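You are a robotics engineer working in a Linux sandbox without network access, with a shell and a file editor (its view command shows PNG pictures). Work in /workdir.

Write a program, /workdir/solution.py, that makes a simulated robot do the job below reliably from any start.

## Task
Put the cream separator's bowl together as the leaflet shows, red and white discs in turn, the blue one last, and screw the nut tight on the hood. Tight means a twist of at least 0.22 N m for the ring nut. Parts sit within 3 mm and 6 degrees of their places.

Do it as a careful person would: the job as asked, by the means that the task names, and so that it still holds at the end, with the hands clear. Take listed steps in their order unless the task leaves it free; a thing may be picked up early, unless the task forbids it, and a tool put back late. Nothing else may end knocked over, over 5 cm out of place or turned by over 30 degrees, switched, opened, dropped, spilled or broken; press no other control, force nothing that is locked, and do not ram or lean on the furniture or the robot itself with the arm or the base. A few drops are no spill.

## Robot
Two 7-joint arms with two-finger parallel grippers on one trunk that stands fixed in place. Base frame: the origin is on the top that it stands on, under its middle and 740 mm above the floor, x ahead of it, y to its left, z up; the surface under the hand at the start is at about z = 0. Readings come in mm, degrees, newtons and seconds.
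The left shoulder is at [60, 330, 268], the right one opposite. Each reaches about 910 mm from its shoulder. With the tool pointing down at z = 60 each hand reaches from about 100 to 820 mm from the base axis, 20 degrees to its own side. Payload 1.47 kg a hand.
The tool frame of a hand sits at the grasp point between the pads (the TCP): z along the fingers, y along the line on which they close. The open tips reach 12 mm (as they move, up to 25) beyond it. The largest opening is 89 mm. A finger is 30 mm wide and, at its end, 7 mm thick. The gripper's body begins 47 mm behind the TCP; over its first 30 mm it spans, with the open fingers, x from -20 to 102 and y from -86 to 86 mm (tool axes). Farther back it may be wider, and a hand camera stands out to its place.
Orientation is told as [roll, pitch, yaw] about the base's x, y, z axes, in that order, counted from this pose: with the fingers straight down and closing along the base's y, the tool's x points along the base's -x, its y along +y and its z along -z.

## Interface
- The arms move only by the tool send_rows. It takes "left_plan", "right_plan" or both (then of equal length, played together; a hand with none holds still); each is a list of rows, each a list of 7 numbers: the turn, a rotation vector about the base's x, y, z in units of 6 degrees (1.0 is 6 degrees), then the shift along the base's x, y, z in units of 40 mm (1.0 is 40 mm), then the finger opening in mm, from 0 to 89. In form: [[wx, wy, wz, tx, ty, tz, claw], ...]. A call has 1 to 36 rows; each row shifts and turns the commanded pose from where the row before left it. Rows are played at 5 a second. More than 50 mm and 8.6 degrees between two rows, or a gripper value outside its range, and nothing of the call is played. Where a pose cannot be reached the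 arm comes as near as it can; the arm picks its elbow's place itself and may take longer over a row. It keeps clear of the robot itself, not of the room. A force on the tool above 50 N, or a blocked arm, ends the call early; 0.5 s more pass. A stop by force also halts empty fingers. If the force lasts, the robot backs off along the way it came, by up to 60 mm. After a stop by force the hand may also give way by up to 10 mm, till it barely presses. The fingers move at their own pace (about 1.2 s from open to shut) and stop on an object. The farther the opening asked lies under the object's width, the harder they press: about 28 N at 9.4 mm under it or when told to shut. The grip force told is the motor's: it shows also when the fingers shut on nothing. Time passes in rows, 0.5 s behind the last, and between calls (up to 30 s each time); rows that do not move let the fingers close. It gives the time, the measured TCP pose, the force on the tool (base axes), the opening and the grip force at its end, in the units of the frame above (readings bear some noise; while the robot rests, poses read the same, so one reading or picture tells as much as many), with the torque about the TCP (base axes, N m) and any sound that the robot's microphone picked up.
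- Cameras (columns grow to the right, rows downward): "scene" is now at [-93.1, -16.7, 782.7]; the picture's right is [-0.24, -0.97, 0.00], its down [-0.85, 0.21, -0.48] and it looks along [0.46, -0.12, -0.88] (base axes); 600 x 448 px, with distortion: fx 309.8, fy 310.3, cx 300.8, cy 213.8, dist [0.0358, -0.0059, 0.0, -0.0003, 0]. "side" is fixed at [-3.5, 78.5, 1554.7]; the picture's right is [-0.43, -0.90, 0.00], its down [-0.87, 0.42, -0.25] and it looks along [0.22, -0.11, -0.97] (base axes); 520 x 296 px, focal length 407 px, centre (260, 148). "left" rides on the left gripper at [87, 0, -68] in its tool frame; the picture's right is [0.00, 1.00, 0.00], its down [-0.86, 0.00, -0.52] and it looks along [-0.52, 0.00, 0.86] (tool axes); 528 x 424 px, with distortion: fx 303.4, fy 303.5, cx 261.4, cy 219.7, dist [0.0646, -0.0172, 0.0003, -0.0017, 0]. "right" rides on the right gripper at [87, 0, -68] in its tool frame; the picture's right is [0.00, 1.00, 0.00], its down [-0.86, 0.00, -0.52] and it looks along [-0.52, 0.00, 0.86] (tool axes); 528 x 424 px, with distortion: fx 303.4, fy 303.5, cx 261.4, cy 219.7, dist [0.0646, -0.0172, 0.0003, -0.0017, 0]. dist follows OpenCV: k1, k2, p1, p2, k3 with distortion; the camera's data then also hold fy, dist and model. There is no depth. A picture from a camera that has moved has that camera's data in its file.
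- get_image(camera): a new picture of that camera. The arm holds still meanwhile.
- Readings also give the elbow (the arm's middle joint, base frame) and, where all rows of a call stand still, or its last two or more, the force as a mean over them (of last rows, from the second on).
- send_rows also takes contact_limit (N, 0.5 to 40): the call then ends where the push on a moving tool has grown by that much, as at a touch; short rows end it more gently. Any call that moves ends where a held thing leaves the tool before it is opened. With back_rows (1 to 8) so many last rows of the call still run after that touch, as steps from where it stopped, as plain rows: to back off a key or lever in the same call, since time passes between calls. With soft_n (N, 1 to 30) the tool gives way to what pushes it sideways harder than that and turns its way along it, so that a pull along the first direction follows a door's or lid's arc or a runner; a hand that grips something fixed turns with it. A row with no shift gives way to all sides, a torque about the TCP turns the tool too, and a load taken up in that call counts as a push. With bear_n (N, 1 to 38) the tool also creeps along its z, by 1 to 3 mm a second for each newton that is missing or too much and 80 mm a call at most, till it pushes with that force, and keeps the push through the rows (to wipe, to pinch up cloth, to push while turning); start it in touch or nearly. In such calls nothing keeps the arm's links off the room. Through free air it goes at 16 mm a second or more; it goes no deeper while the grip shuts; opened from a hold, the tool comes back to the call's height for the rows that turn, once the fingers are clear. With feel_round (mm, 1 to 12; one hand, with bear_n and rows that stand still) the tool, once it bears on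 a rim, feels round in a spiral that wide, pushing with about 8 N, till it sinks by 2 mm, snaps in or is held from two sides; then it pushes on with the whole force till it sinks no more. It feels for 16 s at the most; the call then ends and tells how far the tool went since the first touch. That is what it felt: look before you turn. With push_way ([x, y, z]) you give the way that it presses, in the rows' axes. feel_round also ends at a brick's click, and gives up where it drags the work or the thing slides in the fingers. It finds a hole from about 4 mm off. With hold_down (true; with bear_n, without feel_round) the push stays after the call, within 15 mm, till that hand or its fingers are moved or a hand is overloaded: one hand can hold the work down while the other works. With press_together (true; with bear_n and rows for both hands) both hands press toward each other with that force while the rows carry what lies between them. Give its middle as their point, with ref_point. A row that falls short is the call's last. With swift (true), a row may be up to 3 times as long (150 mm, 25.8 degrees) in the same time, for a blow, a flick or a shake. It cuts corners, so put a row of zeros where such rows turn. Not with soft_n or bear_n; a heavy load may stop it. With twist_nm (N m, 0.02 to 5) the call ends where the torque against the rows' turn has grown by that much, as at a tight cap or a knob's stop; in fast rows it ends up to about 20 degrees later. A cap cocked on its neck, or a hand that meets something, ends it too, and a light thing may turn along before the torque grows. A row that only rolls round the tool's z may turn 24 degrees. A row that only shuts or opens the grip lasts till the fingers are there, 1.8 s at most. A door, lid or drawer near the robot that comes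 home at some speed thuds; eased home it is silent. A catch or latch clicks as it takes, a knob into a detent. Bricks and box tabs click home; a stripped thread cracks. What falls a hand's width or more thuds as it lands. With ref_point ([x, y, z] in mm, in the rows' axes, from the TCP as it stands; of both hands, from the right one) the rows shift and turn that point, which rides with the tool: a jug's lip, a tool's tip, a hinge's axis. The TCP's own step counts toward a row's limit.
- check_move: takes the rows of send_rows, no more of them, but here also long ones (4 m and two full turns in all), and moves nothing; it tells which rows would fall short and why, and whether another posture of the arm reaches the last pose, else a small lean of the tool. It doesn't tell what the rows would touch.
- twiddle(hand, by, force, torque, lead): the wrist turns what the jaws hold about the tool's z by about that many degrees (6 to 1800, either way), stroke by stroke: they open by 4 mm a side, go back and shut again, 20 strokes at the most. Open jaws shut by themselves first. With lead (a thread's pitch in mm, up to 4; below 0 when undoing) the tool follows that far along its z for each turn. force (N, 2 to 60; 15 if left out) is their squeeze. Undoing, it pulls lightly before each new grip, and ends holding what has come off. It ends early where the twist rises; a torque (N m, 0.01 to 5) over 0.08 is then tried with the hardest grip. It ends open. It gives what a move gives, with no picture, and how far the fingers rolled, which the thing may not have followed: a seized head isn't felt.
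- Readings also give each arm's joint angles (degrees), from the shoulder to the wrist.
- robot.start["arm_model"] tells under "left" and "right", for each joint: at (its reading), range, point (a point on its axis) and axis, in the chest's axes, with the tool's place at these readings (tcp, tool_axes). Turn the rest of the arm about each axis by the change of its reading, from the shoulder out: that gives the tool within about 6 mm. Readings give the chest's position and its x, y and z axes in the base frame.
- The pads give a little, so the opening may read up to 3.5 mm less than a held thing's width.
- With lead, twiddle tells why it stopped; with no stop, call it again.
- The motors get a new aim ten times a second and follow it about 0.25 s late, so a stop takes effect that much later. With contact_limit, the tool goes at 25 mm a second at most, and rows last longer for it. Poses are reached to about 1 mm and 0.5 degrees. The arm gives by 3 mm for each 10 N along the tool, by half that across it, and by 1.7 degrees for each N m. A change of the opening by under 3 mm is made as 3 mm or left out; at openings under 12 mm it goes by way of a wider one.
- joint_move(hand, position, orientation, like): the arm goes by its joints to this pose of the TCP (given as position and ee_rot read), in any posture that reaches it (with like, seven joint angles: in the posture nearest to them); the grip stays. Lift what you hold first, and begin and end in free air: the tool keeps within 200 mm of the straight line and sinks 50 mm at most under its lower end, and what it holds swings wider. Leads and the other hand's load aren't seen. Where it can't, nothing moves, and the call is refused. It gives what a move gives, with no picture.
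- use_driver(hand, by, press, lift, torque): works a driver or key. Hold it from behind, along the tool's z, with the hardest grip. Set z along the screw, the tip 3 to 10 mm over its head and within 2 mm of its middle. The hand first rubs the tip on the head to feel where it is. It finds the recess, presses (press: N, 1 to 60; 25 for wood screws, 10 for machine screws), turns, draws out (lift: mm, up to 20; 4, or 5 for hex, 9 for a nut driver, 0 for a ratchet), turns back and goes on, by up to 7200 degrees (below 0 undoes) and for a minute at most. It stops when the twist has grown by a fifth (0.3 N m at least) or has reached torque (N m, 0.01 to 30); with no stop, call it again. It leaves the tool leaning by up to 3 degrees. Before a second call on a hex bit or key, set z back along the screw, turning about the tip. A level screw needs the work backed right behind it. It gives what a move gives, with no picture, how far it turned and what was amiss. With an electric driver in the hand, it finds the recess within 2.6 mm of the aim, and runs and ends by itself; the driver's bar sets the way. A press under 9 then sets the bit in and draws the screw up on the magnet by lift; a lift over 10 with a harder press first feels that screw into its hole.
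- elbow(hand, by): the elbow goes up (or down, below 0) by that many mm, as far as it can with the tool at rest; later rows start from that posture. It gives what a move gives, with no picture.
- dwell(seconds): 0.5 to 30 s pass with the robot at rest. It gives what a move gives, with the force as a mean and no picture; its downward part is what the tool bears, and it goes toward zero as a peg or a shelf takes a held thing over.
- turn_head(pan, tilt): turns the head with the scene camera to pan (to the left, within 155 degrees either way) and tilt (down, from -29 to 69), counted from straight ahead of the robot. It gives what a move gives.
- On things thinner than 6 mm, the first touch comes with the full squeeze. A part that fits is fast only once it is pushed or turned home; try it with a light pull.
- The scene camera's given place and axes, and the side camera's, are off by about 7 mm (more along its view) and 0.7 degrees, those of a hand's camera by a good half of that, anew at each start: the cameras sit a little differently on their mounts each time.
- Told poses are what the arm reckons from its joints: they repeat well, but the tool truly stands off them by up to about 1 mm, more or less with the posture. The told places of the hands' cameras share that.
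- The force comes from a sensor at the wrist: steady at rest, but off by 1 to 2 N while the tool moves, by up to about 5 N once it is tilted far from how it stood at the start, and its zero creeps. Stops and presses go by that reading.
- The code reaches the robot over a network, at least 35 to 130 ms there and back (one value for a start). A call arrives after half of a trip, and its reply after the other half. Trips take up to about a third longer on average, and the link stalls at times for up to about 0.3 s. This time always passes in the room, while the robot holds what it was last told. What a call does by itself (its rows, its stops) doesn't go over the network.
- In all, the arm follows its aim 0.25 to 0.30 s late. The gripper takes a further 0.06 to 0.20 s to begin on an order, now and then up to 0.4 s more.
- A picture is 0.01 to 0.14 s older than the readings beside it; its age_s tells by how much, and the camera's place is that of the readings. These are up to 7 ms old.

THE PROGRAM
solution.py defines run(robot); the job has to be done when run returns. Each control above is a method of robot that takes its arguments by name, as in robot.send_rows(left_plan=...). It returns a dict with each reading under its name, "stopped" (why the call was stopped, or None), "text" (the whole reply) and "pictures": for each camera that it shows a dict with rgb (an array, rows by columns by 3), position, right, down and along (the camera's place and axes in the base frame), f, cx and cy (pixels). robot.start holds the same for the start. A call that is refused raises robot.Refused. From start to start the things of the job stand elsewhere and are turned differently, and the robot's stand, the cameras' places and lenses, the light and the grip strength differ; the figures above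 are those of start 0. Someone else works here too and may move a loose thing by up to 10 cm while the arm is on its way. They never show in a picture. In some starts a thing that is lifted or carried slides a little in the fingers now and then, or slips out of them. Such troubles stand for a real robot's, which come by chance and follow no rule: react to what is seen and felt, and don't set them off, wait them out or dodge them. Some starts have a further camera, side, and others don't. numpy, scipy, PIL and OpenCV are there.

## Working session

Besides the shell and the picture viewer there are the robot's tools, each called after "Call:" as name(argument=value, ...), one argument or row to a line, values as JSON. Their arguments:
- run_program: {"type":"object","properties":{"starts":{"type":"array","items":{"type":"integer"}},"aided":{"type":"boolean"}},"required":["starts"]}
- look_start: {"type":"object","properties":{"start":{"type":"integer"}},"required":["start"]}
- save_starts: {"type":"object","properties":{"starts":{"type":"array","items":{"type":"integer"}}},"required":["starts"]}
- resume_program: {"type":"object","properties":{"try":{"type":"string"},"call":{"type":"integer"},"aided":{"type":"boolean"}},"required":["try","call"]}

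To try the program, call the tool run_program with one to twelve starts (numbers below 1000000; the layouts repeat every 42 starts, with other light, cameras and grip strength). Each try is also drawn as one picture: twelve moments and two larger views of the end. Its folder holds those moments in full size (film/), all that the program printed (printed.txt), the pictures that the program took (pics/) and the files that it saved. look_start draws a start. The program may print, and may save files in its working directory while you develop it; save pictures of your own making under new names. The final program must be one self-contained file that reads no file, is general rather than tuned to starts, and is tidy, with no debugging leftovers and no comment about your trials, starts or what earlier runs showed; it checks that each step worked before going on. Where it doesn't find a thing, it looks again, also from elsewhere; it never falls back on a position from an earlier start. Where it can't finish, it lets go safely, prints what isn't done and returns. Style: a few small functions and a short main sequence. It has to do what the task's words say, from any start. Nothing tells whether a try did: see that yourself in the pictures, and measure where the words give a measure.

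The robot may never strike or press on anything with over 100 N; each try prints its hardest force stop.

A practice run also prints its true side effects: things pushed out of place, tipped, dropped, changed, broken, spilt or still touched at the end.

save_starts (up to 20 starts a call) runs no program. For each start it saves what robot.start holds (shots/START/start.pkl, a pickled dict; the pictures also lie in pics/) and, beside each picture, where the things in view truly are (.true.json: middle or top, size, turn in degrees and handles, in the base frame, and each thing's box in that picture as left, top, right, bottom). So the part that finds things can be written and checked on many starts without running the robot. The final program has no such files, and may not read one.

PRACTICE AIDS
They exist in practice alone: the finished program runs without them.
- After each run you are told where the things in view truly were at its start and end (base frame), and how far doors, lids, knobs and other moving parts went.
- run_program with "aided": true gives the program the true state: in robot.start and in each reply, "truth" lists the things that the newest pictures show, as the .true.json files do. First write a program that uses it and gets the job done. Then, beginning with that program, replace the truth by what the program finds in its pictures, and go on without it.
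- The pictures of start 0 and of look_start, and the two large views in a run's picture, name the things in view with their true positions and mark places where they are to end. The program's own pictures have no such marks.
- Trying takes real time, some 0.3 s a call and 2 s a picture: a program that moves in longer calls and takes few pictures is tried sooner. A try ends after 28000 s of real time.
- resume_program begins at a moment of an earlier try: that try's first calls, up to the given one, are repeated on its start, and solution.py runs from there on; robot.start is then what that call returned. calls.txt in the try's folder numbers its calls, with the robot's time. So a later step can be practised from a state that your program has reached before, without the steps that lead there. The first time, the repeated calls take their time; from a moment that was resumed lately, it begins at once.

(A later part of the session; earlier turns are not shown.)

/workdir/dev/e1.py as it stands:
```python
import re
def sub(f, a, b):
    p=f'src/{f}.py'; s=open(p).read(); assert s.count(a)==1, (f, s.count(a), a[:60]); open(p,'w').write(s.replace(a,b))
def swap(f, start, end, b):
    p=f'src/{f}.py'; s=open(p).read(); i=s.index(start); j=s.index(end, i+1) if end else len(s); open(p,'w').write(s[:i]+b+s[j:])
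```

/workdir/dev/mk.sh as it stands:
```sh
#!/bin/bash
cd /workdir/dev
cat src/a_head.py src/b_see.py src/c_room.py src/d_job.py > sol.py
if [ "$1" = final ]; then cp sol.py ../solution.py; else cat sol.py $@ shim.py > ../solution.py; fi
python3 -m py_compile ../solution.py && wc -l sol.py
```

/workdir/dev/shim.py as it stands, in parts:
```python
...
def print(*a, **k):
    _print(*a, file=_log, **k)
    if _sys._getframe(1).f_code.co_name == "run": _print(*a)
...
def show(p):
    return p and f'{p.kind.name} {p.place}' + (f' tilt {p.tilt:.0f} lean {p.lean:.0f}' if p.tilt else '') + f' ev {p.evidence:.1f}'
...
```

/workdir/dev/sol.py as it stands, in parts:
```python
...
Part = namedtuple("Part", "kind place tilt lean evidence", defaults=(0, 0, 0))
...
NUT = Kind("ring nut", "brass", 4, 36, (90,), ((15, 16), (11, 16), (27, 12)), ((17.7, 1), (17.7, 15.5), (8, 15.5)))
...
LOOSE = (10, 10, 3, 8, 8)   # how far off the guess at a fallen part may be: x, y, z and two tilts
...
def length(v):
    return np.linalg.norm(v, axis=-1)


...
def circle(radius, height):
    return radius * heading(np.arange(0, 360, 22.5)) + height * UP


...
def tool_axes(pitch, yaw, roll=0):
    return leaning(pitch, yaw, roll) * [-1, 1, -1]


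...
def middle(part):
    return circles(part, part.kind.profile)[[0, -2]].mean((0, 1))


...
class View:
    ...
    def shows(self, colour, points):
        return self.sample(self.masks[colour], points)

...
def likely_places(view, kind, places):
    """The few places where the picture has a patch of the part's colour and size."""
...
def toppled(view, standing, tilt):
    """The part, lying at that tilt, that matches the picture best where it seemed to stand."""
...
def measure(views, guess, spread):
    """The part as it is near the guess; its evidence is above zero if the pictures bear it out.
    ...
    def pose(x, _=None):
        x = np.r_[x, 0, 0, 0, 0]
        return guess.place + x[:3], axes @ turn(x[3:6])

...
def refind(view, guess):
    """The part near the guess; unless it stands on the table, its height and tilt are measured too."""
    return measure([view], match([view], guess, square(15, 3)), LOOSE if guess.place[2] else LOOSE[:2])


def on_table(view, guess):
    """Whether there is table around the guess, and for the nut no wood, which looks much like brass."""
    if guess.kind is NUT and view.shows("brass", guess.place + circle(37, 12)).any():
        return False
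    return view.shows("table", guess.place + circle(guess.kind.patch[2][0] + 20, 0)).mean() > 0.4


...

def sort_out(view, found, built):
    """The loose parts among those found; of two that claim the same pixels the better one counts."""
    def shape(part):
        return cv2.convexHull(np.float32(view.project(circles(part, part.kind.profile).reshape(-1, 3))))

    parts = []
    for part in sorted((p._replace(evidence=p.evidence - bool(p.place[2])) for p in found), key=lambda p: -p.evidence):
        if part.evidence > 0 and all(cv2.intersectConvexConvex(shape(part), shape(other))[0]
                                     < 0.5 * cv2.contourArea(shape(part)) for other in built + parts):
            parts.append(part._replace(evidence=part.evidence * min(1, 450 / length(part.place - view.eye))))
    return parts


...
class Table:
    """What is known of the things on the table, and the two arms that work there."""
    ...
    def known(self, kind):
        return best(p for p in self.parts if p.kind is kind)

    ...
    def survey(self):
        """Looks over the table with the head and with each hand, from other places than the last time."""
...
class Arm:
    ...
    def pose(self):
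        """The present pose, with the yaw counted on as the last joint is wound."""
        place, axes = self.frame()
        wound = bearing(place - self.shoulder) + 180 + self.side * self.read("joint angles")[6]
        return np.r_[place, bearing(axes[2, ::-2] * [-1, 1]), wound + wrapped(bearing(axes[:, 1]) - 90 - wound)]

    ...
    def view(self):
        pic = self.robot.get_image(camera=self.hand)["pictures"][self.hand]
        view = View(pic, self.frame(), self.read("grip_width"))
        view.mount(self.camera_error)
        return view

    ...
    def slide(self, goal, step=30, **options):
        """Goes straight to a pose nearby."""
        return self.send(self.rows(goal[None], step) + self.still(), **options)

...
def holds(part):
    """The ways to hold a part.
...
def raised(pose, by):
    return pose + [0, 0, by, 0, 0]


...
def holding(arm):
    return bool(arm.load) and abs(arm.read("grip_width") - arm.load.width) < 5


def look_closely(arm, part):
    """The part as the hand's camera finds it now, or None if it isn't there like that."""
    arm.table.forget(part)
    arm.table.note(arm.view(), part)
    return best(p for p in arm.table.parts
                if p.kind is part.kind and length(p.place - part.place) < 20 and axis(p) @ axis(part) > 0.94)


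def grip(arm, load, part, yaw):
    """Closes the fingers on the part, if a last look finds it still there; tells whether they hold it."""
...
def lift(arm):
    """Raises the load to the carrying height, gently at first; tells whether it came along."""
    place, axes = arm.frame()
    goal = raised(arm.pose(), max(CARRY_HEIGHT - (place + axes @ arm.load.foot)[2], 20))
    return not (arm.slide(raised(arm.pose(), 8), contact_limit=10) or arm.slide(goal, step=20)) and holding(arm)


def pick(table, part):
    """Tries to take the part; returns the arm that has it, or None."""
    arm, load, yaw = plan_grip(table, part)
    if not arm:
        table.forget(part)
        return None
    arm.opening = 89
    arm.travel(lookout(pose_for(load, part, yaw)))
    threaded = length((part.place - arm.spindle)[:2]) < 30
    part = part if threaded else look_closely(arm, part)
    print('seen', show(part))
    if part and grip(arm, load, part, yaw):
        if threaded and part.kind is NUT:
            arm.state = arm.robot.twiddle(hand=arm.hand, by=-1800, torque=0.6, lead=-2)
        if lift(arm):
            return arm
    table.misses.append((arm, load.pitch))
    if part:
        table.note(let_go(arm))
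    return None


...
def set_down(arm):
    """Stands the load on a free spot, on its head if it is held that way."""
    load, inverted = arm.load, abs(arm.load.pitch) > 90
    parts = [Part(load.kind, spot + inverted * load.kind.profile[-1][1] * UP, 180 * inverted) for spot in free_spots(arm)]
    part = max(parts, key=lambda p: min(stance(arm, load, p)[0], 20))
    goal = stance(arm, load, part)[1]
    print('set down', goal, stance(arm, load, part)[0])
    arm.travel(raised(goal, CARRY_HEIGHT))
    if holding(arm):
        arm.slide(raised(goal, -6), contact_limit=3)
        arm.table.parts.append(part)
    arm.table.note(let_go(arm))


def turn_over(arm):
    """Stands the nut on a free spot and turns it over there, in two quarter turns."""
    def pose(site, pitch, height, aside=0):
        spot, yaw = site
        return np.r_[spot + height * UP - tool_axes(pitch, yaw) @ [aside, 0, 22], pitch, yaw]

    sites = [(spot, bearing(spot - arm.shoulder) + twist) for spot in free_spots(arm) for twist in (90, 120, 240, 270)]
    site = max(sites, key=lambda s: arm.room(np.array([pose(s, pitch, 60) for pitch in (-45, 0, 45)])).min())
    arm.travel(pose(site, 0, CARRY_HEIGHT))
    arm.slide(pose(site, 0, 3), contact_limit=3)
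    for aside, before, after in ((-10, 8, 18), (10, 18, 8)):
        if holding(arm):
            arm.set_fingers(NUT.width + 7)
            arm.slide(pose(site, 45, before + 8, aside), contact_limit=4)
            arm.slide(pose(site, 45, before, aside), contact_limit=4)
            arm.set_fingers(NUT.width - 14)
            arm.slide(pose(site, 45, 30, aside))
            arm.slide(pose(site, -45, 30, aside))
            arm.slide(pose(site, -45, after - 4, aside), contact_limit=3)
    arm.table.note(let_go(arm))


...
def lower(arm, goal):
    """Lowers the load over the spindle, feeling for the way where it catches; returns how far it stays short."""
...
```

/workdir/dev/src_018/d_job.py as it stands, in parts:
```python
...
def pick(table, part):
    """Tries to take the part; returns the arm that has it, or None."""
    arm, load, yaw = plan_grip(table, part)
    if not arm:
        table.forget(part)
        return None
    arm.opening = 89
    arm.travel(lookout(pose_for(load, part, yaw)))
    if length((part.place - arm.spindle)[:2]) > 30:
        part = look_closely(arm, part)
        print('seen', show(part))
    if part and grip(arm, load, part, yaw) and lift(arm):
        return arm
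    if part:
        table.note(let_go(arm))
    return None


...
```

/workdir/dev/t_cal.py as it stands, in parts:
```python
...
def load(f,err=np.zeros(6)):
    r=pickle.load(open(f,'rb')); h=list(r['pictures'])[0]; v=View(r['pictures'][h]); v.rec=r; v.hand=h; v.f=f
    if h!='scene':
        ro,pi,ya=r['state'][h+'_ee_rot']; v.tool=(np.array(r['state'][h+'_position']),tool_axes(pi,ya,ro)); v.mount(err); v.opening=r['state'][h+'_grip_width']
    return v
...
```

```bash
cd /workdir/dev && for r in 019_start14 019_start12; do echo == $r; W=400 ./lg $r . | sed -n '/^TEST flip/,$p' | grep -vE 'follow t|set_fingers|look_around|survey|glance|^seen|^last|let_go>slide|grip>view|look_closely' | sed -E 's/ F \[[^]]*\]//; s/ J \[[^]]*\] E \[[^]]*\]//' | cut -c1-190 | head -64; done
```

```text
== 019_start14
TEST flip
plan ring nut [351.1 -35.4 0.] ev 3.6 [(26, 'right', 0, 225), (25, 'left', 0, 149), (10, 'right', -15, 225)]
[326] pick>grip>slide t617 r [352.1 -35.4 73.] [-0.2 0. -134.6] w 54.0 
[328] pick>grip>slide t620 r [352. -34.6 29.] [0.3 0.1 -135.1] w 54.0 
[330] pick>lift>slide t622 r [352.1 -34.7 36.8] [0.3 0.1 -135.1] w 36.0 
[331] pick>lift>slide t625 r [352.1 -35.3 194.8] [-0.2 0. -135.1] w 22.0 heard: thud | STOP the held thing left the tool
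[335] pick>let_go>view p069 [('ring nut', [351, -36, 8], 0, 0)]
plan ring nut [351.7 -35.5 0.] ev 1.0 [(25, 'left', 0, 149), (22, 'right', 0, 225), (10, 'right', -15, 225)]
[343] pick>grip>slide t647 l [349.9 -36.2 73.1] [-0.2 -0.2 148.7] w 53.6 
[345] pick>grip>slide t650 l [350.3 -36.5 28.8] [0.1 0.4 148.7] w 53.6 
[347] pick>lift>slide t652 l [350.5 -35.9 37.4] [0.1 0.4 148.7] w 34.4 
[348] pick>lift>slide t655 l [351.2 -36.8 194.1] [0.1 0.4 148.7] w 34.4 
[351] fit_part>turn_over>slide t666 l [314. -12.4 40.9] [-0.2 0. 67.2] w 21.6 STOP CONTACT
[355] turn_over>let_go>view p072 [('ring nut', [324, -17, 8], 0, 0)]
TEST fit
plan ring nut [323.1 -17.8 0.] ev 3.2 [(26, 'right', 0, 230), (26, 'left', 0, 147), (10, 'right', -15, 230)]
[362] pick>grip>slide t686 r [324. -16.9 73.3] [0.2 -0.1 -129.9] w 54.0 
[364] pick>grip>slide t688 r [324.5 -16.7 28.4] [-0.3 -0.4 -130.3] w 54.0 
[366] pick>lift>slide t691 r [324.2 -17.4 36.2] [0.2 -0.1 -130.3] w 34.4 
[367] pick>lift>slide t693 r [323.9 -17.2 193.5] [0. -0.5 -130.3] w 34.4 
[369] put_on>centre>view p075 [('bowl hood', [374, -190, 80], 0, 28), ('ring nut', [375, -192, 173], 0, 165)]
in hand [-0.4 -0.1 0.] 2.00660200660301
[370] fit_part>put_on>slide t697 r [374.6 -190. 192.9] [0.1 -0.2 -156.4] w 34.4 
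[371] put_on>lower>slide t699 r [375.2 -190.5 170.6] [0.3 0.2 -155.9] w 34.4 STOP CONTACT
[372] fit_part>put_on>screw_down t730 r [375.2 -191.6 168.5] [0.1 0.1 63.9] w 51.7 fingers rolled: 500.0 | strokes: 4
[373] put_on>screw_down>slide t731 r [375.5 -190.8 167.6] [0.1 0.1 63.9] w 51.7 
[374] fit_part>put_on>screw_down t771 r [375.1 -190.5 165.] [0.4 0.4 103.8] w 51.7 fingers rolled: 500.0 | strokes: 4
[375] put_on>screw_down>slide t772 r [375.1 -190.5 165.] [0.4 0.4 103.8] w 51.7 
[376] fit_part>put_on>screw_down t814 r [375.8 -189.5 162.9] [1. 0.1 143.7] w 51.7 fingers rolled: 500.0 | strokes: 5
[377] put_on>screw_down>slide t815 r [375.1 -190.5 162.7] [-0.3 0.3 143.7] w 51.7 
[378] fit_part>put_on>screw_down t873 r [375.2 -190.8 160.5] [0.1 0.8 174.4] w 52.0 fingers rolled: 430.0 | strokes: 8 | stopped: the twist at the wrist rose to the torque asked for
[382] inspect>let_go>view p076 [('bowl hood', [375, -190, 80], 0, 28), ('ring nut', [375, -191, 140], 0, 132)]
rests True ring nut [374.9 -190.8 131.7] ev 2.8
TEST undo
plan ring nut [375. -190.7 132.] ev inf [(29, 'right', 0, 204), (26, 'left', 0, 121), (12, 'right', -15, 204)]
[384] pick>grip>slide t879 r [374.9 -191.2 206.3] [-0.1 0. -156.2] w 54.0 
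[386] pick>grip>slide t882 r [375.4 -190. 160.7] [-0.1 0. -156.2] w 54.0 
[388] fit_part>fit_part>pick t922 r [375. -191. 162.6] [0.1 0.1 -98.3] w 54.0 fingers rolled: -177.0 | strokes: 5 | stopped: the twist at the wrist rose to the torque asked for
[389] pick>lift>slide t923 r [375.1 -191.2 169.7] [0.1 0.1 -98.4] w 34.4 
[390] pick>lift>slide t924 r [374. -190.8 194.5] [0.2 0.2 -98.3] w 22.0 STOP the held thing left the tool
[394] pick>let_go>view p078 [('bowl hood', [375, -190, 80], 0, 28), ('ring nut', [375, -191, 140], 0, 132)]
plan ring nut [376.2 -788.3 17.7] tilt 90 lean 70 ev 0.8 [(7, 'right', 80, 250), (1, 'right', 63, 250), (-2, 'right', -45, 70)]
Not done: no ring nut is to be seen. Still to go on: ring nut.
== 019_start12
TEST flip
plan ring nut [341.6 -326.6 0.] ev 3.5 [(19, 'right', 0, 191), (9, 'right', -15, 131), (6, 'right', -27, 141)]
[327] pick>grip>slide t636 r [341.5 -326. 72.7] [0.2 -0.2 -169.6] w 54.0 
[329] pick>grip>slide t639 r [342.1 -326.1 29.] [0.1 -0.2 -169.1] w 54.0 
[331] pick>lift>slide t642 r [342.1 -325.1 37.3] [-0.3 0. -169.1] w 35.5 
[332] pick>lift>slide t644 r [341.5 -326.9 194.1] [0.1 -0.1 -169.1] w 35.5 
[335] fit_part>turn_over>slide t656 r [555.1 -290.5 29.1] [0. -0.1 124.3] w 35.5 STOP CONTACT
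[337] fit_part>turn_over>slide t659 r [550.4 -284.7 38.5] [0. 45. 124.6] w 42.8 
[338] fit_part>turn_over>slide t660 r [550.2 -282.8 30.8] [0. 45. 124.6] w 42.8 
[340] fit_part>turn_over>slide t663 r [549.1 -284.4 52.6] [0.1 45. 124.6] w 35.5 
[341] fit_part>turn_over>slide t666 r [568.7 -309.8 37.7] [0.3 -45. 124.1] w 35.5 
[342] fit_part>turn_over>slide t667 r [567.6 -309.5 28.] [0.3 -44.9 124.1] w 35.5 STOP CONTACT
[344] fit_part>turn_over>slide t671 r [542.2 -272.4 34.4] [0.1 44.9 124.6] w 42.8 
[345] fit_part>turn_over>slide t673 r [542.5 -271.9 27.3] [0. 44.9 124.5] w 42.8 
[347] fit_part>turn_over>slide t675 r [541.4 -272. 37.1] [0.1 44.8 124.5] w 35.9 
[348] fit_part>turn_over>slide t678 r [560.1 -298. 53.] [-0.4 -44.6 124.6] w 35.9 
[349] fit_part>turn_over>slide t680 r [560.6 -296.6 30.4] [0.1 -44.9 124.2] w 35.9 STOP CONTACT
[353] turn_over>let_go>view p070 []
TEST fit
plan ring nut [553.9 -288.4 0.] ev 2.3 [(26, 'right', 0, 185), (9, 'right', -15, 185), (7, 'right', 15, 125)]
[375] pick>grip>slide t725 r [554.2 -289. 73.5] [-0.1 -0.2 -175.4] w 54.0 
[377] pick>grip>slide t728 r [553.7 -287.3 28.6] [0. 0.3 -175.4] w 54.0 
[379] pick>lift>slide t730 r [554. -288. 37.4] [0. 0.3 -175.4] w 35.1 
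[380] pick>lift>slide t733 r [554. -287.3 192.5] [0. 0.2 -174.9] w 35.1 
[382] put_on>centre>view p078 [('bowl hood', [375, -191, 80], 0, 28), ('ring nut', [375, -191, 173], 180, 165)]
in hand [-0.2 -0.1 0.] 1.8796018796028198
[383] fit_part>put_on>slide t737 r [375. -190.1 193.1] [-0.3 0.1 -156.2] w 35.1 
[384] put_on>lower>slide t739 r [374.4 -191.3 163.1] [0.3 0.2 -156.2] w 35.1 
[385] put_on>lift>slide t740 r [374.5 -191.7 170.8] [-0.3 0.1 -156.3] w 35.1 
[386] put_on>lift>slide t741 r [374.4 -190.4 194.6] [0.4 0.1 -156.3] w 35.1 
[389] put_on>turn_over>slide t753 r [554.3 -291.3 28.4] [-0.1 0.1 124.8] w 34.8 STOP CONTACT
[391] put_on>turn_over>slide t756 r [550.1 -283.3 38.7] [-0.3 45. 124.1] w 43.1 
[392] put_on>turn_over>slide t758 r [550.5 -284.2 31.] [-0.2 44.9 124.1] w 43.1 
[394] put_on>turn_over>slide t760 r [549.6 -284.1 52.1] [0.3 45.2 124.5] w 34.4 
[395] put_on>turn_over>slide t763 r [567.2 -310. 39.1] [0.1 -45.1 124.] w 34.4 
[396] put_on>turn_over>slide t764 r [568.5 -308.8 28.1] [0.1 -45. 124.6] w 34.4 STOP CONTACT
[398] put_on>turn_over>slide t769 r [542.3 -272.2 34.7] [-0.1 45.1 124.5] w 42.8 
[399] put_on>turn_over>slide t770 r [542.3 -272.5 27.5] [0. 45.1 124.5] w 42.8 STOP CONTACT
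[401] put_on>turn_over>slide t772 r [541.4 -272. 38.2] [0. 45. 124.4] w 35.9 
[402] put_on>turn_over>slide t775 r [560.9 -297.5 51.9] [-0.1 -44.8 124.4] w 35.9 
[403] put_on>turn_over>slide t777 r [559.7 -298. 29.4] [-0.6 -45.2 124.8] w 35.9 STOP CONTACT
[407] turn_over>let_go>view p079 [('ring nut', [554, -289, 8], 0, 0)]
plan ring nut [81.8 455.6 17.8] tilt 89 lean 14 ev 0.8 []
plan ring nut [553.4 -289.6 0.] ev 1.8 [(26, 'right', 0, 185), (9, 'right', -15, 185), (7, 'right', 15, 125)]
[423] pick>grip>slide t810 r [553. -288.8 73.8] [0.1 0.1 -175.2] w 54.0 
[425] pick>grip>slide t813 r [553.2 -289. 28.1] [-0.4 0.2 -175.7] w 54.0 
[427] pick>lift>slide t816 r [553.3 -288.7 36.1] [0.1 0. -175.7] w 35.1 
[428] pick>lift>slide t818 r [553.4 -288.8 193.2] [0.1 0. -175.7] w 35.1 
[430] put_on>centre>view p086 [('bowl hood', [375, -191, 80], 0, 28), ('ring nut', [375, -191, 173], 1, 165)]
in hand [-0.2 -0. 0.] 2.1336021336032007
[431] fit_part>put_on>slide t822 r [374.9 -190.9 193.2] [-0.1 0.5 -156.] w 35.1 
[432] put_on>lower>slide t823 r [375.1 -190.6 170.7] [0.3 0. -156.5] w 34.4 STOP CONTACT
[433] fit_part>put_on>screw_down t855 r [374.6 -191.1 167.5] [0.2 0.4 63.9] w 51.7 fingers rolled: 500.0 | strokes: 4
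[434] put_on>screw_down>slide t856 r [374.8 -190.2 168.5] [0.3 -0.1 63.8] w 51.7 
[435] fit_part>put_on>screw_down t897 r [374.7 -191.2 165.4] [0. -0.2 103.5] w 51.7 fingers rolled: 500.0 | strokes: 4
[436] put_on>screw_down>slide t898 r [375.2 -190.1 165.4] [0. -0.2 103.5] w 51.7 
[437] fit_part>put_on>screw_down t940 r [375.1 -191.4 163.] [-0.7 -0.3 143.1] w 51.7 fingers rolled: 500.0 | strokes: 5
[438] put_on>screw_down>slide t941 r [375.1 -191.3 161.8] [-0.3 -0.1 143.1] w 51.7 
[439] fit_part>put_on>screw_down t980 r [374.9 -190.9 159.5] [-0.1 0.4 171.6] w 52.4 fingers rolled: 370.0 | strokes: 5 | stopped: the twist at the wrist rose to the torque asked for
[443] inspect>let_go>view p087 [('bowl hood', [375, -191, 80], 0, 28), ('ring nut', [375, -191, 140], 0, 132)]
rests True ring nut [375.4 -190.8 130.1] ev 0.4
on spindle ring nut [375.6 -189.4 130.1] tilt 6 lean -123 ev 2.0
TEST undo
plan ring nut [374.9 -190.8 132.] ev inf [(29, 'right', 0, 204), (26, 'left', 0, 121), (12, 'right', -15, 204)]
```

```bash
cd /workdir/dev && W=400 ./lg 019_start12 . | sed -n '/^TEST undo/,$p' | grep -vE 'follow t|set_fingers|look_around|survey|glance|^seen|^last|let_go>slide|grip>view|look_closely' | sed -E 's/ J \[[^]]*\] E \[[^]]*\]//' | cut -c1-220 | head -12
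cat > x_cock.py <<'E'


def run(robot):
    table = Table(robot); arm = table.arms[1]; arm.opening = 22
    home = arm.pose()
    for tilt in (12, 6):
        arm.load = next(holds(Part(NUT, None)))
        goal = np.r_[np.r_[home[:2], 141] - tool_axes(tilt, home[4]) @ arm.load.foot, tilt, home[4]]
        arm.slide(raised(goal, 20))
        print('TEST', tilt, 'short', lower(arm, goal))
        for _ in range(2):
            arm.state = robot.twiddle(hand=arm.hand, by=400, torque=0.35, lead=2)
        arm.view()
        for _ in range(3):
            arm.state = robot.twiddle(hand=arm.hand, by=-700, lead=-2)
            if holding(arm): break
        arm.view()
        if not holding(arm): break
        lift(arm); arm.slide(raised(home, 0)); arm.view()
E
./mk.sh x_cock.py
```

```text
TEST undo
plan ring nut [374.9 -190.8 132.] ev inf [(29, 'right', 0, 204), (26, 'left', 0, 121), (12, 'right', -15, 204)]
[464] pick>grip>slide t1016 r [375.6 -190.8 205.6] [-0.1 0. -156.] F [0.3 0.6 -0.6] w 54.0 
[466] pick>grip>slide t1019 r [374.1 -190.5 159.1] [0.2 0.2 -156.5] F [0.4 0.6 -0.8] w 54.0 
[468] fit_part>fit_part>pick t1089 r [375.4 -190.9 164.] [0.4 0.1 4.6] F [0.5 0.5 -1.2] w 53.6 fingers rolled: -880.0 | strokes: 6
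[469] pick>lift>slide t1090 r [375.1 -191. 170.1] [0. 0.3 4.5] F [1.2 2.3 -1.5] w 34.0 
[470] pick>lift>slide t1091 r [376. -191. 197.5] [-0.1 -0.3 4.5] F [0.3 0.3 -0.7] w 21.7 STOP the held thing left the tool
[474] pick>let_go>view p094 [('bowl hood', [375, -191, 80], 0, 28), ('ring nut', [375, -191, 144], 0, 136)]
plan ring nut [375.2 -774.4 17.6] tilt 89 lean 71 ev 1.5 [(7, 'right', 80, 251), (2, 'right', 63, 251), (-2, 'right', -45, 71)]
Not done: no ring nut is to be seen. Still to go on: ring nut.
989 sol.py
```

Call:
resume_program(
  try="019_start12",
  call=431,
  aided=true,
)

```text
start 12: the program ran to its end; ended at 855 s after 9 calls; force stops 0; side effects: none; picture: runs/020_start12/film.png
truly, at the start (base frame, mm): sealing ring middle [194.0, -184.0, 4.0], turned -18.0 degrees; disc carrier middle [317.0, -48.0, 42.0], turned 85.0 degrees; ribbed disc middle [128.0, -62.0, 13.0], turned 127.0 degrees; smooth disc middle [549.0, -464.0, 13.0], turned 54.0 degrees; ribbed disc middle [697.0, -276.0, 13.0], turned 24.0 degrees; smooth disc middle [124.0, 187.0, 13.0], turned 133.0 degrees; ribbed disc middle [277.0, 68.0, 13.0], turned 53.0 degrees; smooth disc middle [828.0, -452.0, 13.0], turned 66.0 degrees; cream disc middle [309.0, 187.0, 18.0], turned 30.0 degrees; bowl hood middle [467.0, -299.0, 52.0], turned -40.0 degrees; ring nut middle [342.0, -326.0, 8.0], turned 146.0 degrees; separator leaflet middle [557.0, 33.0, 133.0], turned -50.0 degrees
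truly, at the end (base frame, mm): sealing ring middle [374.0, -191.0, 24.0], turned 138.0 degrees; disc carrier middle [375.0, -191.0, 76.0], turned 61.0 degrees; ribbed disc middle [376.0, -191.0, 71.0], turned 134.0 degrees; smooth disc middle [375.0, -191.0, 79.0], turned 94.0 degrees; ribbed disc middle [375.0, -191.0, 87.0], turned 44.0 degrees; smooth disc middle [375.0, -190.0, 63.0], turned -170.0 degrees; ribbed disc middle [375.0, -191.0, 55.0], turned 47.0 degrees; smooth disc middle [375.0, -190.0, 95.0], turned 49.0 degrees; cream disc middle [376.0, -191.0, 107.0], turned 1.0 degrees; bowl hood middle [375.0, -191.0, 80.0], turned -21.0 degrees; ring nut middle [375.0, -191.0, 140.0], turned -61.0 degrees; separator leaflet middle [557.0, 33.0, 133.0], turned -50.0 degrees
TEST 12 short 2.724978619013143
```

```bash
cd /workdir/dev && W=500 ./lg $(ls ../runs | tail -1) . | sed -E 's/ J \[[^]]*\] E \[[^]]*\]//' | cut -c1-240
```

```text
[1] slide t823 r [369.4 -193.3 188.4] [0.1 11.5 -156.1] F [0.2 0.4 -1.6] w 35.1 
[2] lower>slide t824 r [370.1 -193.1 171.7] [0. 12.4 -156.2] F [2.6 1.4 -1.6] w 34.4 STOP CONTACT
TEST 12 short 2.724978619013143
[3] _run_module_as_main>_run_code t845 r [369.4 -193.4 175.3] [-4.1 11.4 -176.9] F [0.1 0.3 -0.4] w 0.0 fingers rolled: 200.0 | strokes: 2 | stopped: the grip shut on nothing
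[4] _run_module_as_main>_run_code t848 r [369.6 -193.5 175.6] [-4.2 11.4 -176.9] F [0.2 0.3 -0.4] w 0.0 fingers rolled: 0.0 | strokes: 0 | stopped: the jaws are shut, and hold nothing
[5] _run_code>view p001 [('bowl hood', [375, -191, 80], 0, 28), ('ring nut', [375, -191, 140], 0, 132)]
[6] _run_module_as_main>_run_code t850 r [369.6 -193.5 175.6] [-4.2 11.4 -176.9] F [0.1 0.3 -0.5] w 0.0 fingers rolled: 0.0 | strokes: 0 | stopped: the jaws are shut, and hold nothing
[7] _run_module_as_main>_run_code t852 r [369.6 -193.5 175.6] [-4.2 11.4 -176.9] F [0.2 0.4 -0.5] w 0.0 fingers rolled: 0.0 | strokes: 0 | stopped: the jaws are shut, and hold nothing
[8] _run_module_as_main>_run_code t854 r [369.6 -193.5 175.6] [-4.2 11.4 -176.9] F [0.1 0.3 -0.5] w 0.0 fingers rolled: 0.0 | strokes: 0 | stopped: the jaws are shut, and hold nothing
[9] _run_code>view p002 [('bowl hood', [375, -191, 80], 0, 28), ('ring nut', [375, -191, 140], 0, 132)]
```

```bash
cd /workdir/dev && python3 - <<'E'
from e1 import *
swap('b_see','def on_table(','def sort_out','''def on_table(view, part):
    """Whether there is table around the part, and around the nut no wood, which looks much like brass."""
    spot = middle(part) * [1, 1, 0]
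    if part.kind is NUT and view.shows("brass", spot + circle(37, 12)).any():
        return False
    return view.shows("table", spot + circle(part.kind.patch[2][0] + 20, 0)).mean() > 0.4


def candidates(view, kinds, places):
    """What the picture may show. The first kind is also tried fallen over, where it doesn't plainly stand."""
    for guess in (Part(kind, place) for kind in kinds for place in likely_places(view, kind, places)):
        if on_table(view, guess):
            standing = refind(view, guess)
            tilts = guess.kind.tilts if guess.kind is kinds[0] and standing.evidence < 3 else ()
            fallen = [measure([view], toppled(view, guess, tilt), LOOSE) for tilt in tilts]
            yield from (part for part in [standing, *fallen] if on_table(view, part))


''')
sub('c_room','''        for _ in range(3):
            if not self.known(kind):
                self.survey()
''','''        """The best sighting of such a part; looks around first if there is none, or only a doubtful one."""
        for enough in (1.5, 0, 0):
            if not self.known(kind) or self.known(kind).evidence < enough:
                self.survey()
''')
sub('d_job','''    threaded = length((part.place - arm.spindle)[:2]) < 30
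    part = part if threaded else look_closely(arm, part)
    print('seen', show(part))
    if part and grip(arm, load, part, yaw):
        if threaded and part.kind is NUT:
            arm.state = arm.robot.twiddle(hand=arm.hand, by=-1800, torque=0.6, lead=-2)
        if lift(arm):
            return arm
''','''    if length((part.place - arm.spindle)[:2]) > 30:
        part = look_closely(arm, part)
        print('seen', show(part))
    if part and grip(arm, load, part, yaw) and lift(arm):
        return arm
''')
sub('d_job','arm.table.parts.append(part)\n','arm.table.parts.append(part._replace(evidence=2))\n')
sub('d_job','''after - 4, aside), contact_limit=3)
''','''after - 4, aside), contact_limit=3)
    arm.table.parts.append(Part(NUT, site[0], evidence=2))
''')
E
./mk.sh
```

```text
988 sol.py
```

Call:
run_program(
  starts=[8,9,10,11,13,15,16,17],
  aided=true,
)

```text
start 8: the program ran to its end; ended at 690 s after 312 calls; force stops 0; side effects: none; picture: runs/021_start8/film.png
truly, at the start (base frame, mm): sealing ring middle [163.0, -126.0, 4.0], turned -85.0 degrees; disc carrier middle [474.0, -183.0, 42.0], turned 77.0 degrees; ribbed disc middle [216.0, 151.0, 13.0], turned -48.0 degrees; smooth disc middle [331.0, -428.0, 13.0], turned -170.0 degrees; ribbed disc middle [502.0, -528.0, 13.0], turned -142.0 degrees; smooth disc middle [436.0, 304.0, 13.0], turned -102.0 degrees; ribbed disc middle [398.0, -56.0, 13.0], turned -120.0 degrees; smooth disc middle [219.0, -286.0, 13.0], turned 164.0 degrees; cream disc middle [406.0, 101.0, 18.0], turned 70.0 degrees; bowl hood middle [333.0, -642.0, 52.0], turned 27.0 degrees; ring nut middle [429.0, -356.0, 8.0], turned -156.0 degrees; separator leaflet middle [649.0, -221.0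, 133.0], turned -94.0 degrees
truly, at the end (base frame, mm): sealing ring middle [330.0, -200.0, 24.0], turned 10.0 degrees; disc carrier middle [330.0, -200.0, 76.0], turned 84.0 degrees; ribbed disc middle [330.0, -200.0, 71.0], turned -94.0 degrees; smooth disc middle [330.0, -200.0, 63.0], turned -122.0 degrees; ribbed disc middle [329.0, -200.0, 87.0], turned -91.0 degrees; smooth disc middle [329.0, -200.0, 95.0], turned -161.0 degrees; ribbed disc middle [329.0, -201.0, 55.0], turned -132.0 degrees; smooth disc middle [330.0, -200.0, 79.0], turned -157.0 degrees; cream disc middle [330.0, -200.0, 107.0], turned 41.0 degrees; bowl hood middle [329.0, -199.0, 80.0], turned 101.0 degrees; ring nut middle [330.0, -200.0, 140.0], turned 146.0 degrees

start 9: the program ran to its end; ended at 749 s after 336 calls; force stops 0; side effects: none; picture: runs/021_start9/film.png
truly, at the start (base frame, mm): sealing ring middle [239.0, 158.0, 4.0], turned -145.0 degrees; disc carrier middle [377.0, -48.0, 42.0], turned 81.0 degrees; ribbed disc middle [365.0, 105.0, 13.0], turned 74.0 degrees; smooth disc middle [225.0, -470.0, 13.0], turned -134.0 degrees; ribbed disc middle [452.0, -255.0, 13.0], turned -175.0 degrees; smooth disc middle [113.0, -82.0, 13.0], turned -138.0 degrees; ribbed disc middle [492.0, 222.0, 13.0], turned -63.0 degrees; smooth disc middle [501.0, -649.0, 13.0], turned -9.0 degrees; cream disc middle [527.0, 61.0, 18.0], turned -8.0 degrees; bowl hood middle [419.0, -391.0, 52.0], turned 32.0 degrees; ring nut middle [227.0, -253.0, 8.0], turned 13.0 degrees; separator leaflet middle [633.0, -221.0, 133.0], turned -93.0 degrees
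truly, at the end (base frame, mm): sealing ring middle [330.0, -200.0, 24.0], turned 61.0 degrees; disc carrier middle [330.0, -200.0, 76.0], turned 64.0 degrees; ribbed disc middle [330.0, -200.0, 55.0], turned 45.0 degrees; smooth disc middle [330.0, -200.0, 63.0], turned -68.0 degrees; ribbed disc middle [330.0, -200.0, 71.0], turned -170.0 degrees; ribbed disc middle [330.0, -200.0, 87.0], turned -111.0 degrees; smooth disc middle [330.0, -200.0, 95.0], turned 59.0 degrees; cream disc middle [329.0, -200.0, 107.0], turned 0.0 degrees; bowl hood middle [331.0, -200.0, 80.0], turned 71.0 degrees; ring nut middle [330.0, -200.0, 140.0], turned 146.0 degrees

start 10: the program ran to its end; ended at 705 s after 316 calls; force stops 0; side effects: none; picture: runs/021_start10/film.png
truly, at the start (base frame, mm): sealing ring middle [183.0, -49.0, 4.0], turned -25.0 degrees; disc carrier middle [485.0, 96.0, 42.0], turned 11.0 degrees; ribbed disc middle [367.0, 297.0, 13.0], turned 8.0 degrees; smooth disc middle [388.0, -454.0, 13.0], turned -78.0 degrees; ribbed disc middle [487.0, -307.0, 13.0], turned 108.0 degrees; smooth disc middle [491.0, 208.0, 13.0], turned 90.0 degrees; ribbed disc middle [352.0, 457.0, 13.0], turned 60.0 degrees; smooth disc middle [442.0, -107.0, 13.0], turned 169.0 degrees; cream disc middle [504.0, 402.0, 18.0], turned -141.0 degrees; bowl hood middle [257.0, -242.0, 52.0], turned 10.0 degrees; ring nut middle [310.0, 154.0, 8.0], turned 110.0 degrees; separator leaflet middle [655.0, -14.0, 133.0], turned -88.0 degrees
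truly, at the end (base frame, mm): sealing ring middle [330.0, 0.0, 24.0], turned 60.0 degrees; disc carrier middle [330.0, 0.0, 76.0], turned -13.0 degrees; ribbed disc middle [330.0, -1.0, 87.0], turned -38.0 degrees; smooth disc middle [330.0, 0.0, 63.0], turned -12.0 degrees; ribbed disc middle [330.0, 0.0, 55.0], turned 164.0 degrees; smooth disc middle [329.0, 0.0, 79.0], turned 76.0 degrees; ribbed disc middle [330.0, -1.0, 71.0], turned -14.0 degrees; smooth disc middle [330.0, 0.0, 95.0], turned -141.0 degrees; cream disc middle [330.0, -1.0, 107.0], turned 159.0 degrees; bowl hood middle [331.0, 0.0, 80.0], turned 36.0 degrees; ring nut middle [330.0, 0.0, 140.0], turned 10.0 degrees

start 11: the program ran to its end; ended at 801 s after 368 calls; force stops 0; side effects: none; picture: runs/021_start11/film.png
truly, at the start (base frame, mm): sealing ring middle [102.0, -171.0, 4.0], turned 167.0 degrees; disc carrier middle [397.0, -43.0, 42.0], turned 111.0 degrees; ribbed disc middle [108.0, 145.0, 13.0], turned 71.0 degrees; smooth disc middle [233.0, -289.0, 13.0], turned 70.0 degrees; ribbed disc middle [508.0, -510.0, 13.0], turned -118.0 degrees; smooth disc middle [276.0, -34.0, 13.0], turned -177.0 degrees; ribbed disc middle [423.0, 270.0, 13.0], turned -75.0 degrees; smooth disc middle [355.0, -609.0, 13.0], turned 15.0 degrees; cream disc middle [318.0, 75.0, 18.0], turned 115.0 degrees; bowl hood middle [405.0, -223.0, 52.0], turned -5.0 degrees; ring nut middle [185.0, -433.0, 8.0], turned 110.0 degrees; separator leaflet middle [575.0, -40.0, 133.0], turned -91.0 degrees
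truly, at the end (base frame, mm): sealing ring middle [279.0, -150.0, 24.0], turned -139.0 degrees; disc carrier middle [280.0, -151.0, 76.0], turned 112.0 degrees; ribbed disc middle [280.0, -150.0, 87.0], turned 75.0 degrees; smooth disc middle [280.0, -151.0, 63.0], turned 128.0 degrees; ribbed disc middle [280.0, -151.0, 55.0], turned -57.0 degrees; smooth disc middle [279.0, -150.0, 79.0], turned 169.0 degrees; ribbed disc middle [280.0, -151.0, 71.0], turned -131.0 degrees; smooth disc middle [280.0, -150.0, 95.0], turned 99.0 degrees; cream disc middle [280.0, -151.0, 107.0], turned 94.0 degrees; bowl hood middle [280.0, -150.0, 80.0], turned 17.0 degrees; ring nut middle [280.0, -150.0, 140.0], turned 94.0 degrees

start 13: the program ran to its end; ended at 727 s after 323 calls; force stops 0; side effects: none; picture: runs/021_start13/film.png
truly, at the start (base frame, mm): sealing ring middle [221.0, 186.0, 4.0], turned 95.0 degrees; disc carrier middle [460.0, 111.0, 42.0], turned -1.0 degrees; ribbed disc middle [335.0, 290.0, 13.0], turned 116.0 degrees; smooth disc middle [154.0, -232.0, 13.0], turned -158.0 degrees; ribbed disc middle [318.0, -227.0, 13.0], turned 75.0 degrees; smooth disc middle [407.0, 409.0, 13.0], turned -41.0 degrees; ribbed disc middle [460.0, 555.0, 13.0], turned -177.0 degrees; smooth disc middle [167.0, -107.0, 13.0], turned -147.0 degrees; cream disc middle [200.0, 576.0, 18.0], turned 24.0 degrees; bowl hood middle [442.0, -390.0, 52.0], turned 1.0 degrees; ring nut middle [333.0, -63.0, 8.0], turned 10.0 degrees; separator leaflet middle [623.0, 3.0, 133.0], turned -94.0 degrees
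truly, at the end (base frame, mm): sealing ring middle [330.0, 100.0, 24.0], turned 74.0 degrees; disc carrier middle [330.0, 99.0, 76.0], turned -10.0 degrees; ribbed disc middle [330.0, 99.0, 55.0], turned 83.0 degrees; smooth disc middle [330.0, 99.0, 79.0], turned -147.0 degrees; ribbed disc middle [330.0, 100.0, 71.0], turned 112.0 degrees; smooth disc middle [330.0, 99.0, 63.0], turned -93.0 degrees; ribbed disc middle [330.0, 99.0, 87.0], turned 113.0 degrees; smooth disc middle [330.0, 100.0, 95.0], turned -155.0 degrees; cream disc middle [330.0, 99.0, 107.0], turned -77.0 degrees; bowl hood middle [331.0, 100.0, 80.0], turned 68.0 degrees; ring nut middle [330.0, 100.0, 140.0], turned -67.0 degrees

start 15: the program ran to its end; ended at 941 s after 397 calls; force stops 0; side effects: none; picture: runs/021_start15/film.png
truly, at the start (base frame, mm): sealing ring middle [175.0, -277.0, 4.0], turned -178.0 degrees; disc carrier middle [438.0, -210.0, 42.0], turned 132.0 degrees; ribbed disc middle [310.0, 23.0, 13.0], turned -149.0 degrees; smooth disc middle [219.0, -479.0, 13.0], turned 84.0 degrees; ribbed disc middle [411.0, -410.0, 13.0], turned -100.0 degrees; smooth disc middle [447.0, 75.0, 13.0], turned 38.0 degrees; ribbed disc middle [451.0, -79.0, 13.0], turned 159.0 degrees; smooth disc middle [512.0, -606.0, 13.0], turned 162.0 degrees; cream disc middle [202.0, -77.0, 18.0], turned 175.0 degrees; bowl hood middle [351.0, -522.0, 52.0], turned -7.0 degrees; ring nut middle [422.0, -316.0, 8.0], turned 68.0 degrees
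truly, at the end (base frame, mm): sealing ring middle [330.0, -200.0, 24.0], turned -100.0 degrees; disc carrier middle [330.0, -200.0, 76.0], turned 134.0 degrees; ribbed disc middle [330.0, -200.0, 55.0], turned -163.0 degrees; smooth disc middle [330.0, -199.0, 79.0], turned -121.0 degrees; ribbed disc middle [329.0, -200.0, 87.0], turned 3.0 degrees; smooth disc middle [330.0, -200.0, 63.0], turned 9.0 degrees; ribbed disc middle [330.0, -199.0, 71.0], turned 142.0 degrees; smooth disc middle [330.0, -199.0, 95.0], turned -142.0 degrees; cream disc middle [330.0, -199.0, 107.0], turned 139.0 degrees; bowl hood middle [330.0, -200.0, 80.0], turned 52.0 degrees; ring nut middle [330.0, -200.0, 140.0], turned 46.0 degrees

start 16: the program ran to its end; ended at 782 s after 333 calls; force stops 1, the hardest at 50 N; side effects: none; picture: runs/021_start16/film.png
truly, at the start (base frame, mm): sealing ring middle [157.0, -8.0, 4.0], turned -77.0 degrees; disc carrier middle [410.0, 7.0, 42.0], turned 118.0 degrees; ribbed disc middle [117.0, 150.0, 13.0], turned 71.0 degrees; smooth disc middle [396.0, -262.0, 13.0], turned 107.0 degrees; ribbed disc middle [547.0, -496.0, 13.0], turned -78.0 degrees; smooth disc middle [359.0, 351.0, 13.0], turned 11.0 degrees; ribbed disc middle [364.0, 175.0, 13.0], turned 59.0 degrees; smooth disc middle [524.0, -307.0, 13.0], turned -63.0 degrees; cream disc middle [475.0, 266.0, 18.0], turned 10.0 degrees; bowl hood middle [219.0, -432.0, 52.0], turned -158.0 degrees; ring nut middle [247.0, -164.0, 8.0], turned -156.0 degrees; separator leaflet middle [626.0, -18.0, 133.0], turned -90.0 degrees
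truly, at the end (base frame, mm): sealing ring middle [330.0, -100.0, 24.0], turned -92.0 degrees; disc carrier middle [329.0, -100.0, 76.0], turned 103.0 degrees; ribbed disc middle [329.0, -100.0, 71.0], turned 85.0 degrees; smooth disc middle [330.0, -101.0, 63.0], turned 139.0 degrees; ribbed disc middle [330.0, -101.0, 87.0], turned -19.0 degrees; smooth disc middle [329.0, -101.0, 95.0], turned -51.0 degrees; ribbed disc middle [329.0, -101.0, 55.0], turned 17.0 degrees; smooth disc middle [330.0, -100.0, 79.0], turned -36.0 degrees; cream disc middle [329.0, -100.0, 107.0], turned -59.0 degrees; bowl hood middle [329.0, -100.0, 80.0], turned -86.0 degrees; ring nut middle [330.0, -100.0, 140.0], turned -21.0 degrees

start 17: the program ran to its end; ended at 785 s after 350 calls; force stops 0; side effects: none; picture: runs/021_start17/film.png
truly, at the start (base frame, mm): sealing ring middle [280.0, 138.0, 4.0], turned -92.0 degrees; disc carrier middle [444.0, 25.0, 42.0], turned -145.0 degrees; ribbed disc middle [204.0, -57.0, 13.0], turned 109.0 degrees; smooth disc middle [186.0, -395.0, 13.0], turned -102.0 degrees; ribbed disc middle [372.0, -423.0, 13.0], turned -157.0 degrees; smooth disc middle [440.0, -162.0, 13.0], turned -21.0 degrees; ribbed disc middle [404.0, 196.0, 13.0], turned 164.0 degrees; smooth disc middle [346.0, -277.0, 13.0], turned 96.0 degrees; cream disc middle [412.0, 382.0, 18.0], turned -155.0 degrees; bowl hood middle [184.0, -273.0, 52.0], turned -49.0 degrees; ring nut middle [310.0, -3.0, 8.0], turned -80.0 degrees; separator leaflet middle [633.0, -196.0, 133.0], turned -93.0 degrees
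truly, at the end (base frame, mm): sealing ring middle [330.0, -100.0, 24.0], turned 94.0 degrees; disc carrier middle [330.0, -101.0, 76.0], turned -166.0 degrees; ribbed disc middle [330.0, -101.0, 55.0], turned 89.0 degrees; smooth disc middle [330.0, -101.0, 95.0], turned -24.0 degrees; ribbed disc middle [330.0, -101.0, 71.0], turned -100.0 degrees; smooth disc middle [330.0, -100.0, 63.0], turned -4.0 degrees; ribbed disc middle [329.0, -100.0, 87.0], turned 127.0 degrees; smooth disc middle [330.0, -101.0, 79.0], turned 126.0 degrees; cream disc middle [330.0, -100.0, 107.0], turned 139.0 degrees; bowl hood middle [330.0, -100.0, 80.0], turned -34.0 degrees; ring nut middle [330.0, -100.0, 140.0], turned 109.0 degrees
```

```bash
cd /workdir/dev && sed -i 's/|Traceback/|Traceback|unflip t|torque/' sm && N=9 W=230 ./sm $(ls ../runs | grep ^021) | cut -c1-200
```

```text
== 021_start10: 11 plans
[225] put_on>travel>follow t412 r [329. 0.2 211.2] [0.1 0. -129.1] w 18.0 STOP the held thing left the tool
rests False white disc [329.7 -0.2 81.6] ev 3.2
on spindle white disc [329.5 -0.1 81.3] ev 6.3
[308] fit_part>put_on>screw_down t694 r [329.7 0. 160.6] [0.2 0.2 -172.] w 53.2 fingers rolled: 390.0 | strokes: 5 | stopped: the twist at the wrist rose to the torque as
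== 021_start11: 12 plans
[7] glance>park>follow t13 r [115.4 -333.3 550.2] [-0.1 -0.2 -48.] w 88.8 right hand out of reach, approached as far as the arm can: row 1
[9] glance>park>follow t16 r [113.9 -356.3 528.8] [0. 0.5 -96.4] w 88.8 right hand out of reach, approached as far as the arm can: row 1
[119] fit_part>put_on>lower t229 r [280.3 -149.2 124.1] [0. 0.2 -141.1] w 22.6 the right tool went since the first touch: [-0.2, 0.1, -0.1]
on spindle white disc [279.8 -149.3 49.4] ev 3.7
[287] travel>park>unflip t522 l [335.2 -62.7 389.7] [0.2 0. 125.] w 88.4 
set down [261. -8.4 32.4 -27. 238.] 31.247688998282477
[343] fit_part>put_on>screw_down t767 r [280.5 -149.6 160.5] [0.2 0.8 164.2] w 52.2 fingers rolled: 393.0 | strokes: 5 | stopped: the twist at the wrist rose to the torq
on spindle ring nut [281. -150.2 131.2] ev 3.3
== 021_start13: 11 plans
on spindle disc carrier [329.4 99.2 33.1] ev 3.1
[196] pick>travel>unflip t353 r [475.8 -570.3 390.2] [0. -0.1 150.1] w 88.8 
[315] fit_part>put_on>screw_down t715 r [329.8 100.1 160.8] [0.4 0.3 -177.6] w 51.9 fingers rolled: 395.0 | strokes: 5 | stopped: the twist at the wrist rose to the torq
== 021_start15: 13 plans
[110] travel>park>follow t200 l [174. 574.3 350.1] [-0.1 -0.1 -175.4] w 88.8 left hand out of reach, approached as far as the arm can: row 1
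[124] fit_part>put_on>lower t239 r [330.3 -199.1 150.3] [-0.1 0.2 -154.1] w 22.4 
[126] fit_part>put_on>lower t263 r [330.9 -199.7 124.6] [-0.5 0.3 -154.5] w 22.4 the right tool went since the first touch: [0.6, -1, -0.1]
[138] pick>travel>unflip t285 l [335.8 -63.3 389.9] [0.1 -0.1 125.] w 88.8 
[139] pick>travel>unflip t289 l [335.2 -63. 390.] [0.2 -0.1 125.] w 88.8 
[140] pick>travel>unflip t294 l [335. -62.8 389.7] [0.1 0.3 124.9] w 88.8 
[141] pick>travel>unflip t298 l [335.7 -63.4 389.8] [0. -0.1 125.] w 88.8 
[151] put_on>travel>unflip t319 l [335.1 -62.8 389.9] [-0.2 0.1 124.8] w 31.7 
[152] put_on>travel>unflip t324 l [335.1 -63.2 389.9] [-0.2 0.1 125.1] w 31.7 
== 021_start16: 11 plans
[116] fit_part>put_on>lower t222 r [330.1 -100.9 149.6] [0.1 -0.3 -139.8] w 22.5 
[118] fit_part>put_on>lower t237 r [329.8 -101.3 123.] [0.2 0.2 -139.8] w 22.5 the right tool went since the first touch: [-0.8, -0.8, 0] | STOP it sank and bears again
on spindle disc carrier [330.2 -101.1 34.7] ev 4.2
[181] fit_part>put_on>lower t365 r [330.9 -101.7 96.5] [-0.8 1.6 -138.4] w 31.5 the right tool went since the first touch: [0.1, -1.8, 0] | stops so far: 1, the hardest
[326] fit_part>put_on>screw_down t772 r [330.1 -100.7 159.6] [-0.2 0.1 178.9] w 52.5 stops so far: 1, the hardest at 50 N | fingers rolled: 397.0 | strokes: 5 | stopped: t
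== 021_start17: 12 plans
[115] fit_part>put_on>lower t219 l [328.6 -100.6 123.5] [0. 0.2 121.7] w 22.2 the left tool went since the first touch: [-0.5, 0.6, -0.1] | STOP it sank and bears again, or 
on spindle disc carrier [328.5 -100.5 34.3] ev 5.1
set down [230.7 1.2 32.9 -27. 242.7] 31.003932912231015
[326] fit_part>put_on>screw_down t750 r [329.8 -100.1 160.] [0.1 -0.2 145.] w 53.4 fingers rolled: 415.0 | strokes: 5 | stopped: the twist at the wrist rose to the torque 
on spindle ring nut [330.9 -100.6 130.7] ev 3.4
== 021_start8: 11 plans
[287] fit_part>put_on>screw_down t655 r [330. -199.2 161.2] [0.2 0.6 144.3] w 52.0 fingers rolled: 418.0 | strokes: 5 | stopped: the twist at the wrist rose to the torqu
on spindle ring nut [331.6 -200.8 130.3] tilt 5 lean 142 ev 3.2
== 021_start9: 12 plans
on spindle disc carrier [330.2 -200. 34.1] ev 2.8
[199] pick>lift>slide t356 r [109.3 -82.2 121.1] [-0.1 -14.7 -172.] w 18.0 STOP the held thing left the tool
[308] pick>travel>follow t558 l [232.8 -246.2 200.5] [-0.1 0.1 -104.8] w 88.7 left hand out of reach, approached as far as the arm can: row 6 (row 6: the arm would meet the
[310] pick>grip>slide t560 l [233. -246. 199.1] [-0.1 0. -104.4] w 53.9 left hand out of reach, approached as far as the arm can: row 1 (row 1: the arm would meet the oth
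[328] fit_part>put_on>screw_down t736 l [330.3 -199.1 160.5] [-0.4 0.2 37.7] w 53.9 fingers rolled: 417.0 | strokes: 5 | stopped: the twist at the wrist rose to the torqu
```

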